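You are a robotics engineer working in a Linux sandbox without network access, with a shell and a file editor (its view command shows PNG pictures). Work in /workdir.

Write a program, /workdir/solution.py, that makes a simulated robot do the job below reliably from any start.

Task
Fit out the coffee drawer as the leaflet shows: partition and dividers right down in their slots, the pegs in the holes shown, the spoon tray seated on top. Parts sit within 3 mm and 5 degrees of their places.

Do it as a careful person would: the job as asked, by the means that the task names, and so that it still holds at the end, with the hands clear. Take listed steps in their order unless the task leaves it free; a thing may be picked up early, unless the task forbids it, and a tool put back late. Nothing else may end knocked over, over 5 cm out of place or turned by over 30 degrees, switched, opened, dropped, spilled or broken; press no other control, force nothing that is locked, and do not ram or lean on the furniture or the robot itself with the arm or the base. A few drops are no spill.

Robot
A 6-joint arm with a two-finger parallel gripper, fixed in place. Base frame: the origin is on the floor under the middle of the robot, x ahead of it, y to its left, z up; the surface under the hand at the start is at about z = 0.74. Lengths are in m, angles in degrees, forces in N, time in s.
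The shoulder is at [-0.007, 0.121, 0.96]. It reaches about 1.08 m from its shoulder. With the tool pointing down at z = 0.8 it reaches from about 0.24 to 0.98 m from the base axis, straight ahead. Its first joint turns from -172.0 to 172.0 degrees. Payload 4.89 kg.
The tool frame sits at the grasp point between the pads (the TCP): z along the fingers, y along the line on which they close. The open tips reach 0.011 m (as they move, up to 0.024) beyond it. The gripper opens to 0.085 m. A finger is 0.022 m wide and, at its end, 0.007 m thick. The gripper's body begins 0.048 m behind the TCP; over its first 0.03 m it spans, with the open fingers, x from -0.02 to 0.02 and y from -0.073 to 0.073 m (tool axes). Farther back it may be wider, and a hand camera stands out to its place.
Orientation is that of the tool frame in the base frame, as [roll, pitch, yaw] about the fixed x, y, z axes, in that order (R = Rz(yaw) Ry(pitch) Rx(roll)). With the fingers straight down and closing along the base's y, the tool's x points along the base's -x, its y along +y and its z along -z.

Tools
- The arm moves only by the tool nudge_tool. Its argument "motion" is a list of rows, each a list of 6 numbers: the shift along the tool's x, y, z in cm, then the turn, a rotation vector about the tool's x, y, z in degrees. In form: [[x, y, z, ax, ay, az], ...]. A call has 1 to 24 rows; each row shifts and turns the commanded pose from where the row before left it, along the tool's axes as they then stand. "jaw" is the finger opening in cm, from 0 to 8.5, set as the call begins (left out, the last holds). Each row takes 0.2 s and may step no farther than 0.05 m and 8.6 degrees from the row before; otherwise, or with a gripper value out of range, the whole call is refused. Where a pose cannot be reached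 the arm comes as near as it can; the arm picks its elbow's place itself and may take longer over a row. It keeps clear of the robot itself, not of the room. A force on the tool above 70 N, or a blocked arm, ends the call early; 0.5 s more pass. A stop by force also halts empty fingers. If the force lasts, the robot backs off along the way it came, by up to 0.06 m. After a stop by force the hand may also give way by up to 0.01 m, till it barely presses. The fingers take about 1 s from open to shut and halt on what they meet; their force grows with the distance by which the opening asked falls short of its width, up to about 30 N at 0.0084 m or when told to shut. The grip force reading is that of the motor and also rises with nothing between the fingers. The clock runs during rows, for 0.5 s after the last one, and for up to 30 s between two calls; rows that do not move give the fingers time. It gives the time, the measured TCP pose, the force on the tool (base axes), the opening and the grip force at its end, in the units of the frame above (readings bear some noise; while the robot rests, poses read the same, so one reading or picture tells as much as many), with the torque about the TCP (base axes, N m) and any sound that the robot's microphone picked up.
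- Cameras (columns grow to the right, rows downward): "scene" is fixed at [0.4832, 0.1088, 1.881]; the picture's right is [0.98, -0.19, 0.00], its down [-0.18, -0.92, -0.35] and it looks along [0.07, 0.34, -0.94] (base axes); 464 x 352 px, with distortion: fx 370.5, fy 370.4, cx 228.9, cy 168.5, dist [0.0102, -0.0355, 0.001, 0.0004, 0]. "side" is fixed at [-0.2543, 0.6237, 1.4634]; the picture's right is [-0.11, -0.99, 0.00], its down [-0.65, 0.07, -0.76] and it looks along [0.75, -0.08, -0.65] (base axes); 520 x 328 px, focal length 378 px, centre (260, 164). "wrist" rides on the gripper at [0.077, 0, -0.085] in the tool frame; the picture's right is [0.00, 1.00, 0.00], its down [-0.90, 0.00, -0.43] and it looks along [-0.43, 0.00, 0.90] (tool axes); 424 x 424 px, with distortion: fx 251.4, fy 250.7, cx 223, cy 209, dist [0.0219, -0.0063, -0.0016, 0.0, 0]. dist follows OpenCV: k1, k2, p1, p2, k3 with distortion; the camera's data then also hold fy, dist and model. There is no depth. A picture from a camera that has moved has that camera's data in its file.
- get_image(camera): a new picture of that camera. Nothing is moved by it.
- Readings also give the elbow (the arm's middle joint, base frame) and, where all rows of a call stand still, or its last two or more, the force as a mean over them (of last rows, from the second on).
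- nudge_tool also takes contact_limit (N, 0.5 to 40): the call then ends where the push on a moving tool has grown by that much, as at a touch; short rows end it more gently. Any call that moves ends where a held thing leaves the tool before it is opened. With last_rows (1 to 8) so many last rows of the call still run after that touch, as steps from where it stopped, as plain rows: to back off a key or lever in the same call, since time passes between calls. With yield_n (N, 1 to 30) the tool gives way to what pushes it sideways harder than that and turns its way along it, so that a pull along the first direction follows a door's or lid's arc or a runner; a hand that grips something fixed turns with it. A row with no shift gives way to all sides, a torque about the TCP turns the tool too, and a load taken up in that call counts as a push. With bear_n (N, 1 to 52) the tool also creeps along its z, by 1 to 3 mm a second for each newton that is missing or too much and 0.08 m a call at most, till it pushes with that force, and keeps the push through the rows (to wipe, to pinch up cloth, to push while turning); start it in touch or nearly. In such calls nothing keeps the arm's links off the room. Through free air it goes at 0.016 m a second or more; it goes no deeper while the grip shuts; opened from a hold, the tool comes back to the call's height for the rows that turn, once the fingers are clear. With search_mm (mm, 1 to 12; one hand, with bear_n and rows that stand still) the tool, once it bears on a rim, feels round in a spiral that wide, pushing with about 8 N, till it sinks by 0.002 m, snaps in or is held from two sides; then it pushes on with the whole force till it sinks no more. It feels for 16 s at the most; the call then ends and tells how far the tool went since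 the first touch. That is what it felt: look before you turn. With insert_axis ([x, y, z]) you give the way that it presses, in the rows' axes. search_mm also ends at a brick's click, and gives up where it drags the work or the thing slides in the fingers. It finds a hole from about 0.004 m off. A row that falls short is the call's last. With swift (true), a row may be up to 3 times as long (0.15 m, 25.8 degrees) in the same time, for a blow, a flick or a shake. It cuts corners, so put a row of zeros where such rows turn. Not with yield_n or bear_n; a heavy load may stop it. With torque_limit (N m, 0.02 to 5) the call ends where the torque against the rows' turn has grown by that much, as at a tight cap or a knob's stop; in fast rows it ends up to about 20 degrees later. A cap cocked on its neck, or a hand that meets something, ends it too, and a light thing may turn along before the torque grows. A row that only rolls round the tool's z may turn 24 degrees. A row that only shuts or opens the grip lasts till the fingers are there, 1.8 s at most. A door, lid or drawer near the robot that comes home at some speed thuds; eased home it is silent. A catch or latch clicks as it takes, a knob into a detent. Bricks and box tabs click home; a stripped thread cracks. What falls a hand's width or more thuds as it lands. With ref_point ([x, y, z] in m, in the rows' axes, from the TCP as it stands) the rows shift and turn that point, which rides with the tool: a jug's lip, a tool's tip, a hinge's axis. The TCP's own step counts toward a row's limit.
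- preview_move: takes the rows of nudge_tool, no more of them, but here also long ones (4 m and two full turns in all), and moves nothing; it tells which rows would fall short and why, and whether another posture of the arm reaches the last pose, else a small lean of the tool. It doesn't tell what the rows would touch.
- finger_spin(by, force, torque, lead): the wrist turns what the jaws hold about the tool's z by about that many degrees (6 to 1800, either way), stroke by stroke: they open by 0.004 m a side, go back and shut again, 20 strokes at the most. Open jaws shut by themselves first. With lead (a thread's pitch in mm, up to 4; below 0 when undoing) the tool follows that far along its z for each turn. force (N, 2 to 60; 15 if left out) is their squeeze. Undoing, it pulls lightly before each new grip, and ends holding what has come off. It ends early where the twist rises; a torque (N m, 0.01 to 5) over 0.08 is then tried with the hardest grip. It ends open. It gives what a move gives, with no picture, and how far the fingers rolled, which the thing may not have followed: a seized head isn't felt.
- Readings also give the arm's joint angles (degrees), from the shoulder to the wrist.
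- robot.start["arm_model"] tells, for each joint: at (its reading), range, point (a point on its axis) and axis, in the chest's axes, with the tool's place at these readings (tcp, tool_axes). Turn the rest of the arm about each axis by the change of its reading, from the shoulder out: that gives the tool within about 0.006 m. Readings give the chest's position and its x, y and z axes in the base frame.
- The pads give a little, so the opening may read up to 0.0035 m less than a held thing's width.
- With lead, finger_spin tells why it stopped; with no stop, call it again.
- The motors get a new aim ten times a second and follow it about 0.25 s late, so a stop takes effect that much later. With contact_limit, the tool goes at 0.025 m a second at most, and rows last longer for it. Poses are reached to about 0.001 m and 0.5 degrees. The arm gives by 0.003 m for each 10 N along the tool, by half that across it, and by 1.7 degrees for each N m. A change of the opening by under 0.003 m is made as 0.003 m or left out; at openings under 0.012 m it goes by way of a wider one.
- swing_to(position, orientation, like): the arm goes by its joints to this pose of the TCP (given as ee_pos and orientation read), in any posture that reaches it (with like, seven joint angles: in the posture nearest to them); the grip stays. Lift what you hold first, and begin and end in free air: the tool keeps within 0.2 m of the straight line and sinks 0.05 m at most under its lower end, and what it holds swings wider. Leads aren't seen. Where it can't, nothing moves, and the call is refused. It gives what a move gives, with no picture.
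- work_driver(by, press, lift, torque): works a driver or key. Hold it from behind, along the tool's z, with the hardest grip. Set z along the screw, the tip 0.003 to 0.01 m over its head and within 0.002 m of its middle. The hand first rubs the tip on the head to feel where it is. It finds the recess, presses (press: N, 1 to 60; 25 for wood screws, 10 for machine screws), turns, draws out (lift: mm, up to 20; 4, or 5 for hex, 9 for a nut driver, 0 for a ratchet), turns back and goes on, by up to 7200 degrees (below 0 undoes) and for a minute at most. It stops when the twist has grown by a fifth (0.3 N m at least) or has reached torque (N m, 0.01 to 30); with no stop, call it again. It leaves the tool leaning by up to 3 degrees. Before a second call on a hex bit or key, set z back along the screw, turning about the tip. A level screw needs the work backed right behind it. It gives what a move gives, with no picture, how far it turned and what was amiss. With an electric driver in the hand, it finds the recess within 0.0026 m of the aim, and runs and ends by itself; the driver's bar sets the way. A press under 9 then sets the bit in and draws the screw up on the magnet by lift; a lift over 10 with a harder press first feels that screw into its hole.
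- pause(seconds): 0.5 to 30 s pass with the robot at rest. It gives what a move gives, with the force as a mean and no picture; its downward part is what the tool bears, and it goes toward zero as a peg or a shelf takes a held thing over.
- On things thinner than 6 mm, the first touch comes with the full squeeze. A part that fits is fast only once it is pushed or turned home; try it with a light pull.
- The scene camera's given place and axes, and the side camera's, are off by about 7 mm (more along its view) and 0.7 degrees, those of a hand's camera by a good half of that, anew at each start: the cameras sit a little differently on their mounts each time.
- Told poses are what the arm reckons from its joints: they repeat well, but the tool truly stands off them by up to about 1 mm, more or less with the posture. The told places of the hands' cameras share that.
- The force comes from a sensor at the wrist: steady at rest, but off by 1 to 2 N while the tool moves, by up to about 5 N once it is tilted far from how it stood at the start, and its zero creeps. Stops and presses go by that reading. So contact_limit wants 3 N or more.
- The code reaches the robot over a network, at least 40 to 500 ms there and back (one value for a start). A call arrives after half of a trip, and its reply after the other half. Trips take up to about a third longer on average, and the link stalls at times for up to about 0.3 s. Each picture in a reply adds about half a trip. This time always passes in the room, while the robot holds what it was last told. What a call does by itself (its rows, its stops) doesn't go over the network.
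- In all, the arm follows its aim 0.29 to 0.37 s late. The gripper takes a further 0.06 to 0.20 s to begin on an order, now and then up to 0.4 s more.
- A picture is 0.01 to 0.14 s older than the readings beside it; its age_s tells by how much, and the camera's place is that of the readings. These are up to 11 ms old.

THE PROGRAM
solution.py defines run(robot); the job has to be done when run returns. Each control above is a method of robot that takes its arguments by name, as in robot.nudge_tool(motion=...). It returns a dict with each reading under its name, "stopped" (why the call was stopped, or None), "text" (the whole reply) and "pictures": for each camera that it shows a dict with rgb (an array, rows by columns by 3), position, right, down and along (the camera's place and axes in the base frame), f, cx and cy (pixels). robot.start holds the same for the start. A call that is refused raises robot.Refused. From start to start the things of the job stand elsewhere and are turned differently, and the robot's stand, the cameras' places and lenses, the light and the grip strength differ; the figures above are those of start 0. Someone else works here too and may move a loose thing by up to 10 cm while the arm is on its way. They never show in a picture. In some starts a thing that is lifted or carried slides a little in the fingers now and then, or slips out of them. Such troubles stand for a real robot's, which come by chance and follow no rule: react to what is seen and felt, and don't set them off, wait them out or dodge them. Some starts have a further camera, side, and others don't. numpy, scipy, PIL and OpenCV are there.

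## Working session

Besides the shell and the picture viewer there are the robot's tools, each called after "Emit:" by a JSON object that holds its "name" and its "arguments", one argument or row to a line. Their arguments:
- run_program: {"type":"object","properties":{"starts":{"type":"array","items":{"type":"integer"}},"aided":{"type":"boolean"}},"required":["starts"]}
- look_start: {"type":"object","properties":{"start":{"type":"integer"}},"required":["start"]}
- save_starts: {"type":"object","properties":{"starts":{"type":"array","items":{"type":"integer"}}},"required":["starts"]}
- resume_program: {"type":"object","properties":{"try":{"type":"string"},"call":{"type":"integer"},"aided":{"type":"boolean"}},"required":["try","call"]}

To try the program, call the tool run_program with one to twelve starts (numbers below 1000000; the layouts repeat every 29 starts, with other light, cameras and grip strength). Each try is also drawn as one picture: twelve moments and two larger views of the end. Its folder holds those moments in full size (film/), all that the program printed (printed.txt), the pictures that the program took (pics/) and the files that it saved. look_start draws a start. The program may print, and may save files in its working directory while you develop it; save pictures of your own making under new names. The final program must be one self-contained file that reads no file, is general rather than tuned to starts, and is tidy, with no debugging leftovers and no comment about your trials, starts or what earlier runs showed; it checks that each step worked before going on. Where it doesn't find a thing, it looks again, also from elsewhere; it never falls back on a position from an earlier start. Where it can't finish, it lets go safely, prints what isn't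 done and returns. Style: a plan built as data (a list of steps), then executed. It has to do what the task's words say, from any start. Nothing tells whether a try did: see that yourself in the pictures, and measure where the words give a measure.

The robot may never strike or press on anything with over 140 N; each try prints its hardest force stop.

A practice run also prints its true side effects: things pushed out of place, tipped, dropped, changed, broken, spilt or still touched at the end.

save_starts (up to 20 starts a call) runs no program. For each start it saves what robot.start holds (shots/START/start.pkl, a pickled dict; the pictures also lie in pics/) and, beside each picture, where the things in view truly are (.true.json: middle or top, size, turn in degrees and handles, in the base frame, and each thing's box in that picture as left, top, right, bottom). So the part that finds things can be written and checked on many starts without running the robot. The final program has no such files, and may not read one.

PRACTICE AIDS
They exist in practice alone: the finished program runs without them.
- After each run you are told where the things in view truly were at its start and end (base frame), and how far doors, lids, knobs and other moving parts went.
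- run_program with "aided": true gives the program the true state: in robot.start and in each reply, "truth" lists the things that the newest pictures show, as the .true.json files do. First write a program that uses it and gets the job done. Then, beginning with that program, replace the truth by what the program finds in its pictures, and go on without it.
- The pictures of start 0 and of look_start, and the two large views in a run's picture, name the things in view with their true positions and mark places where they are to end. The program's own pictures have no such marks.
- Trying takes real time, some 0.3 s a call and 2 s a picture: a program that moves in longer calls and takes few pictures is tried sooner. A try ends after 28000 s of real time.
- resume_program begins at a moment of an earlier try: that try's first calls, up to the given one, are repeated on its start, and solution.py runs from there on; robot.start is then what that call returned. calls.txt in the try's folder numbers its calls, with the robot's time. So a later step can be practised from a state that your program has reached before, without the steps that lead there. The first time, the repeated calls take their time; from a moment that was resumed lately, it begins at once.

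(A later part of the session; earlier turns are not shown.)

View /workdir/v/ends51.png

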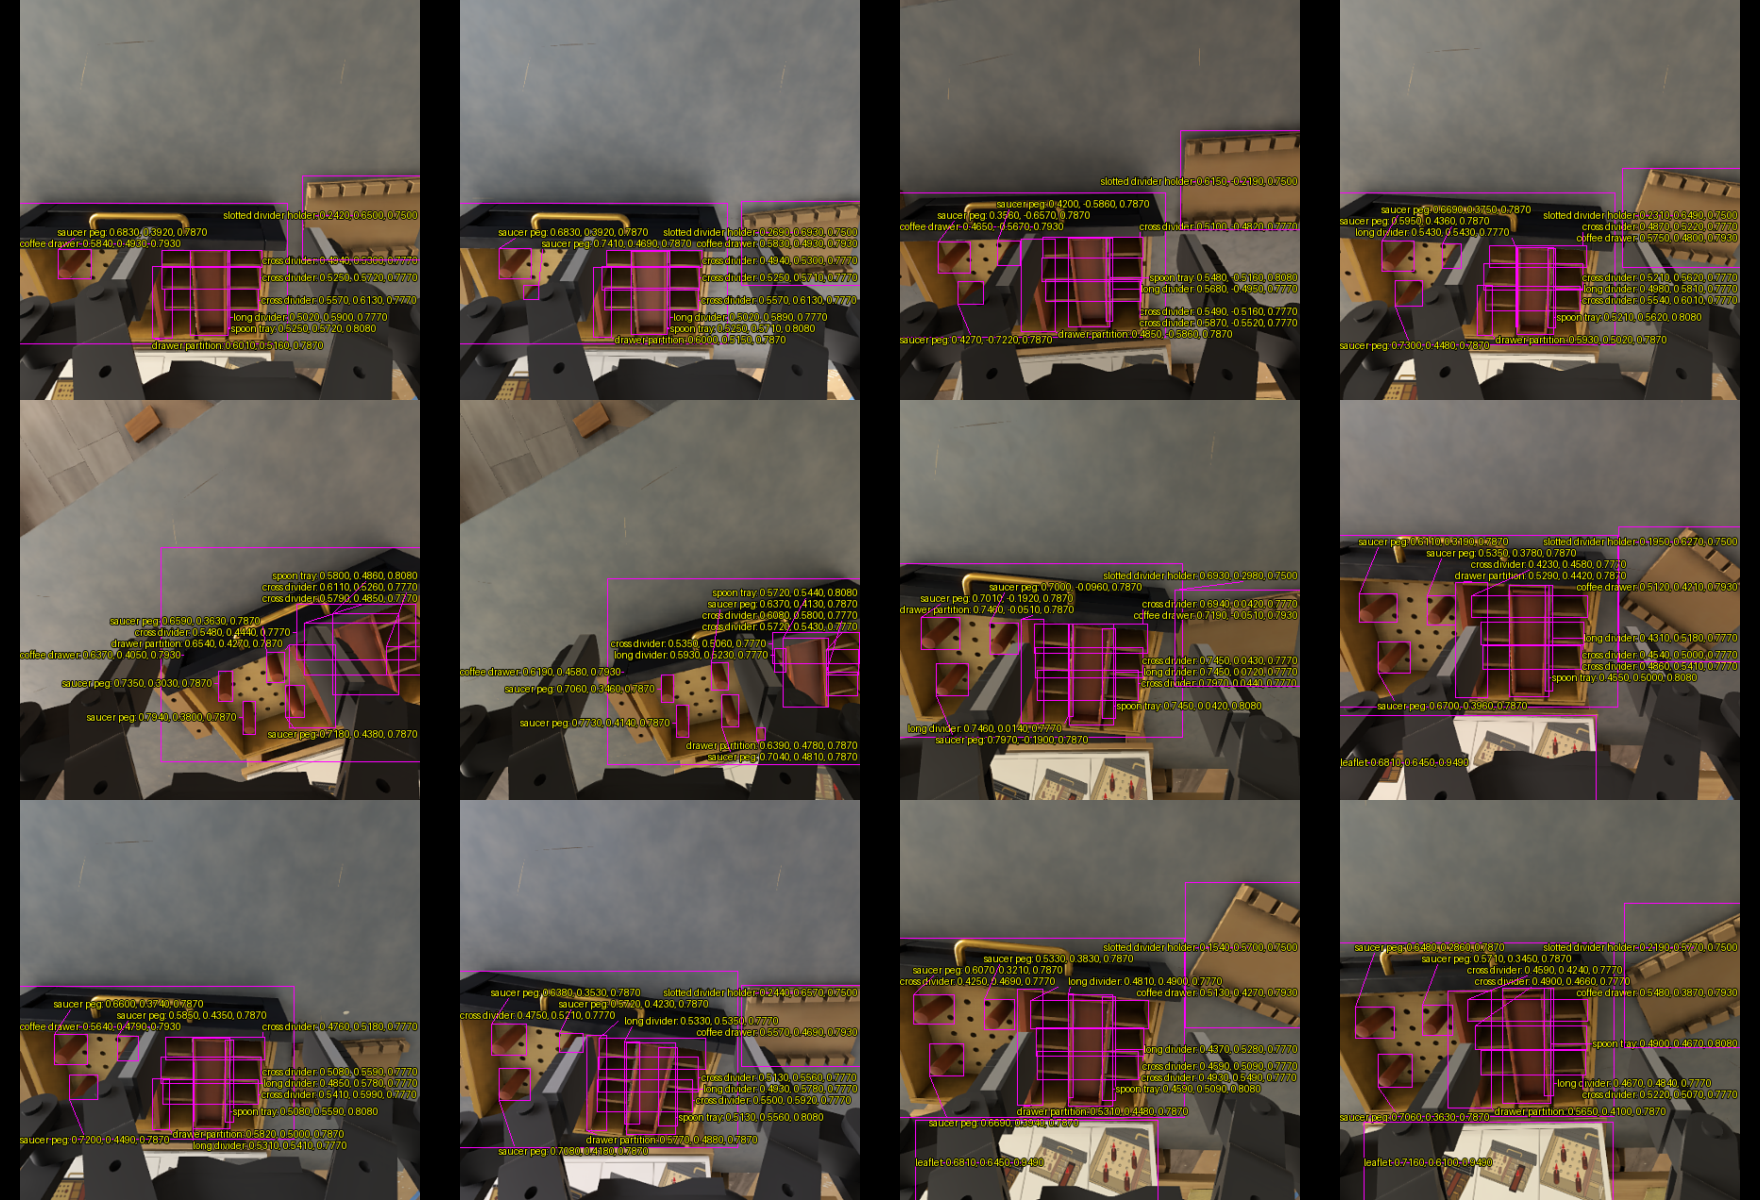

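View /workdir/runs/051_start105/film.png

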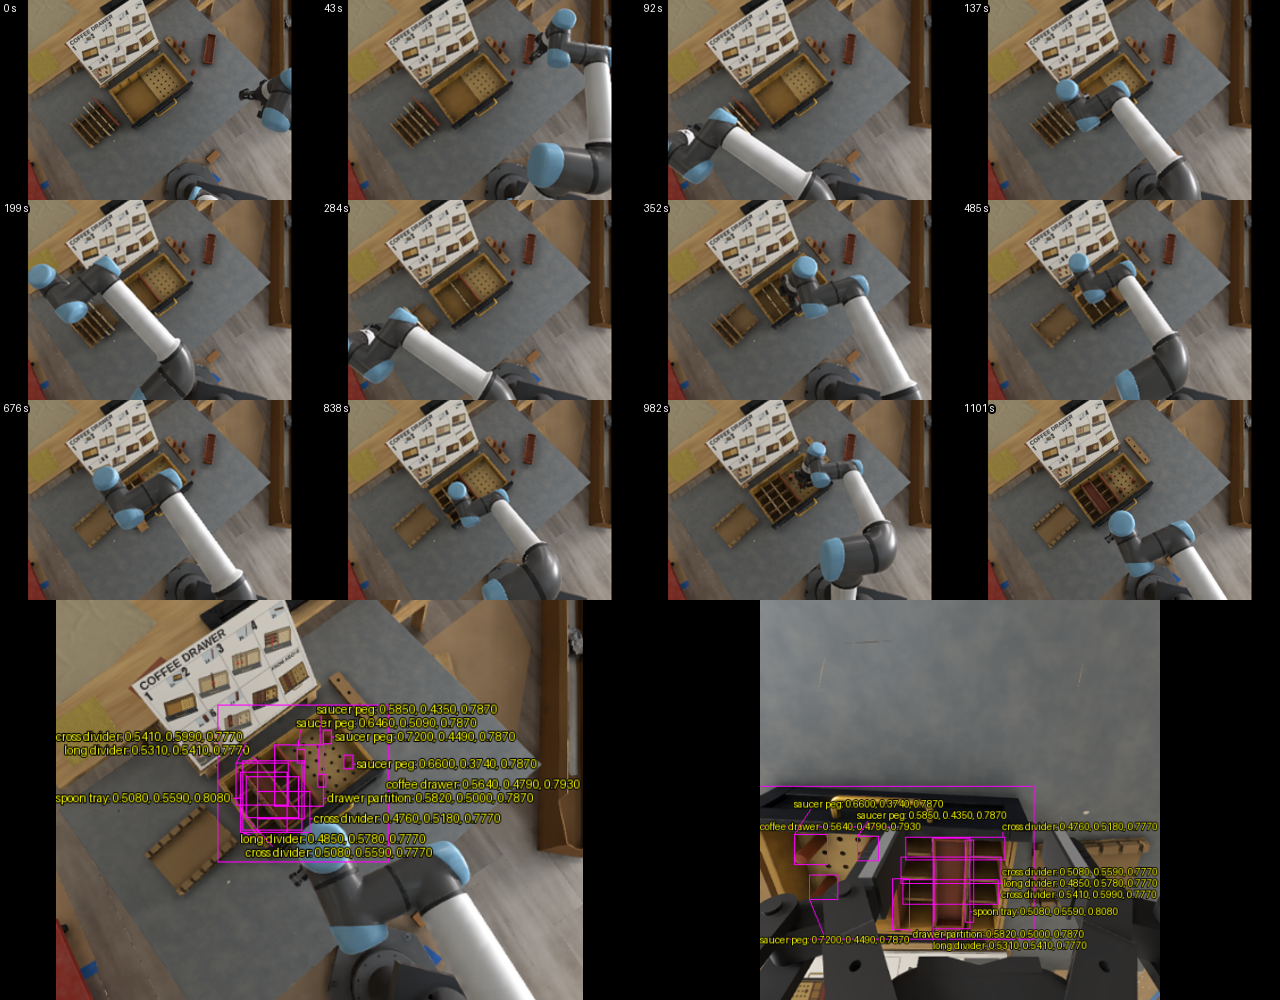

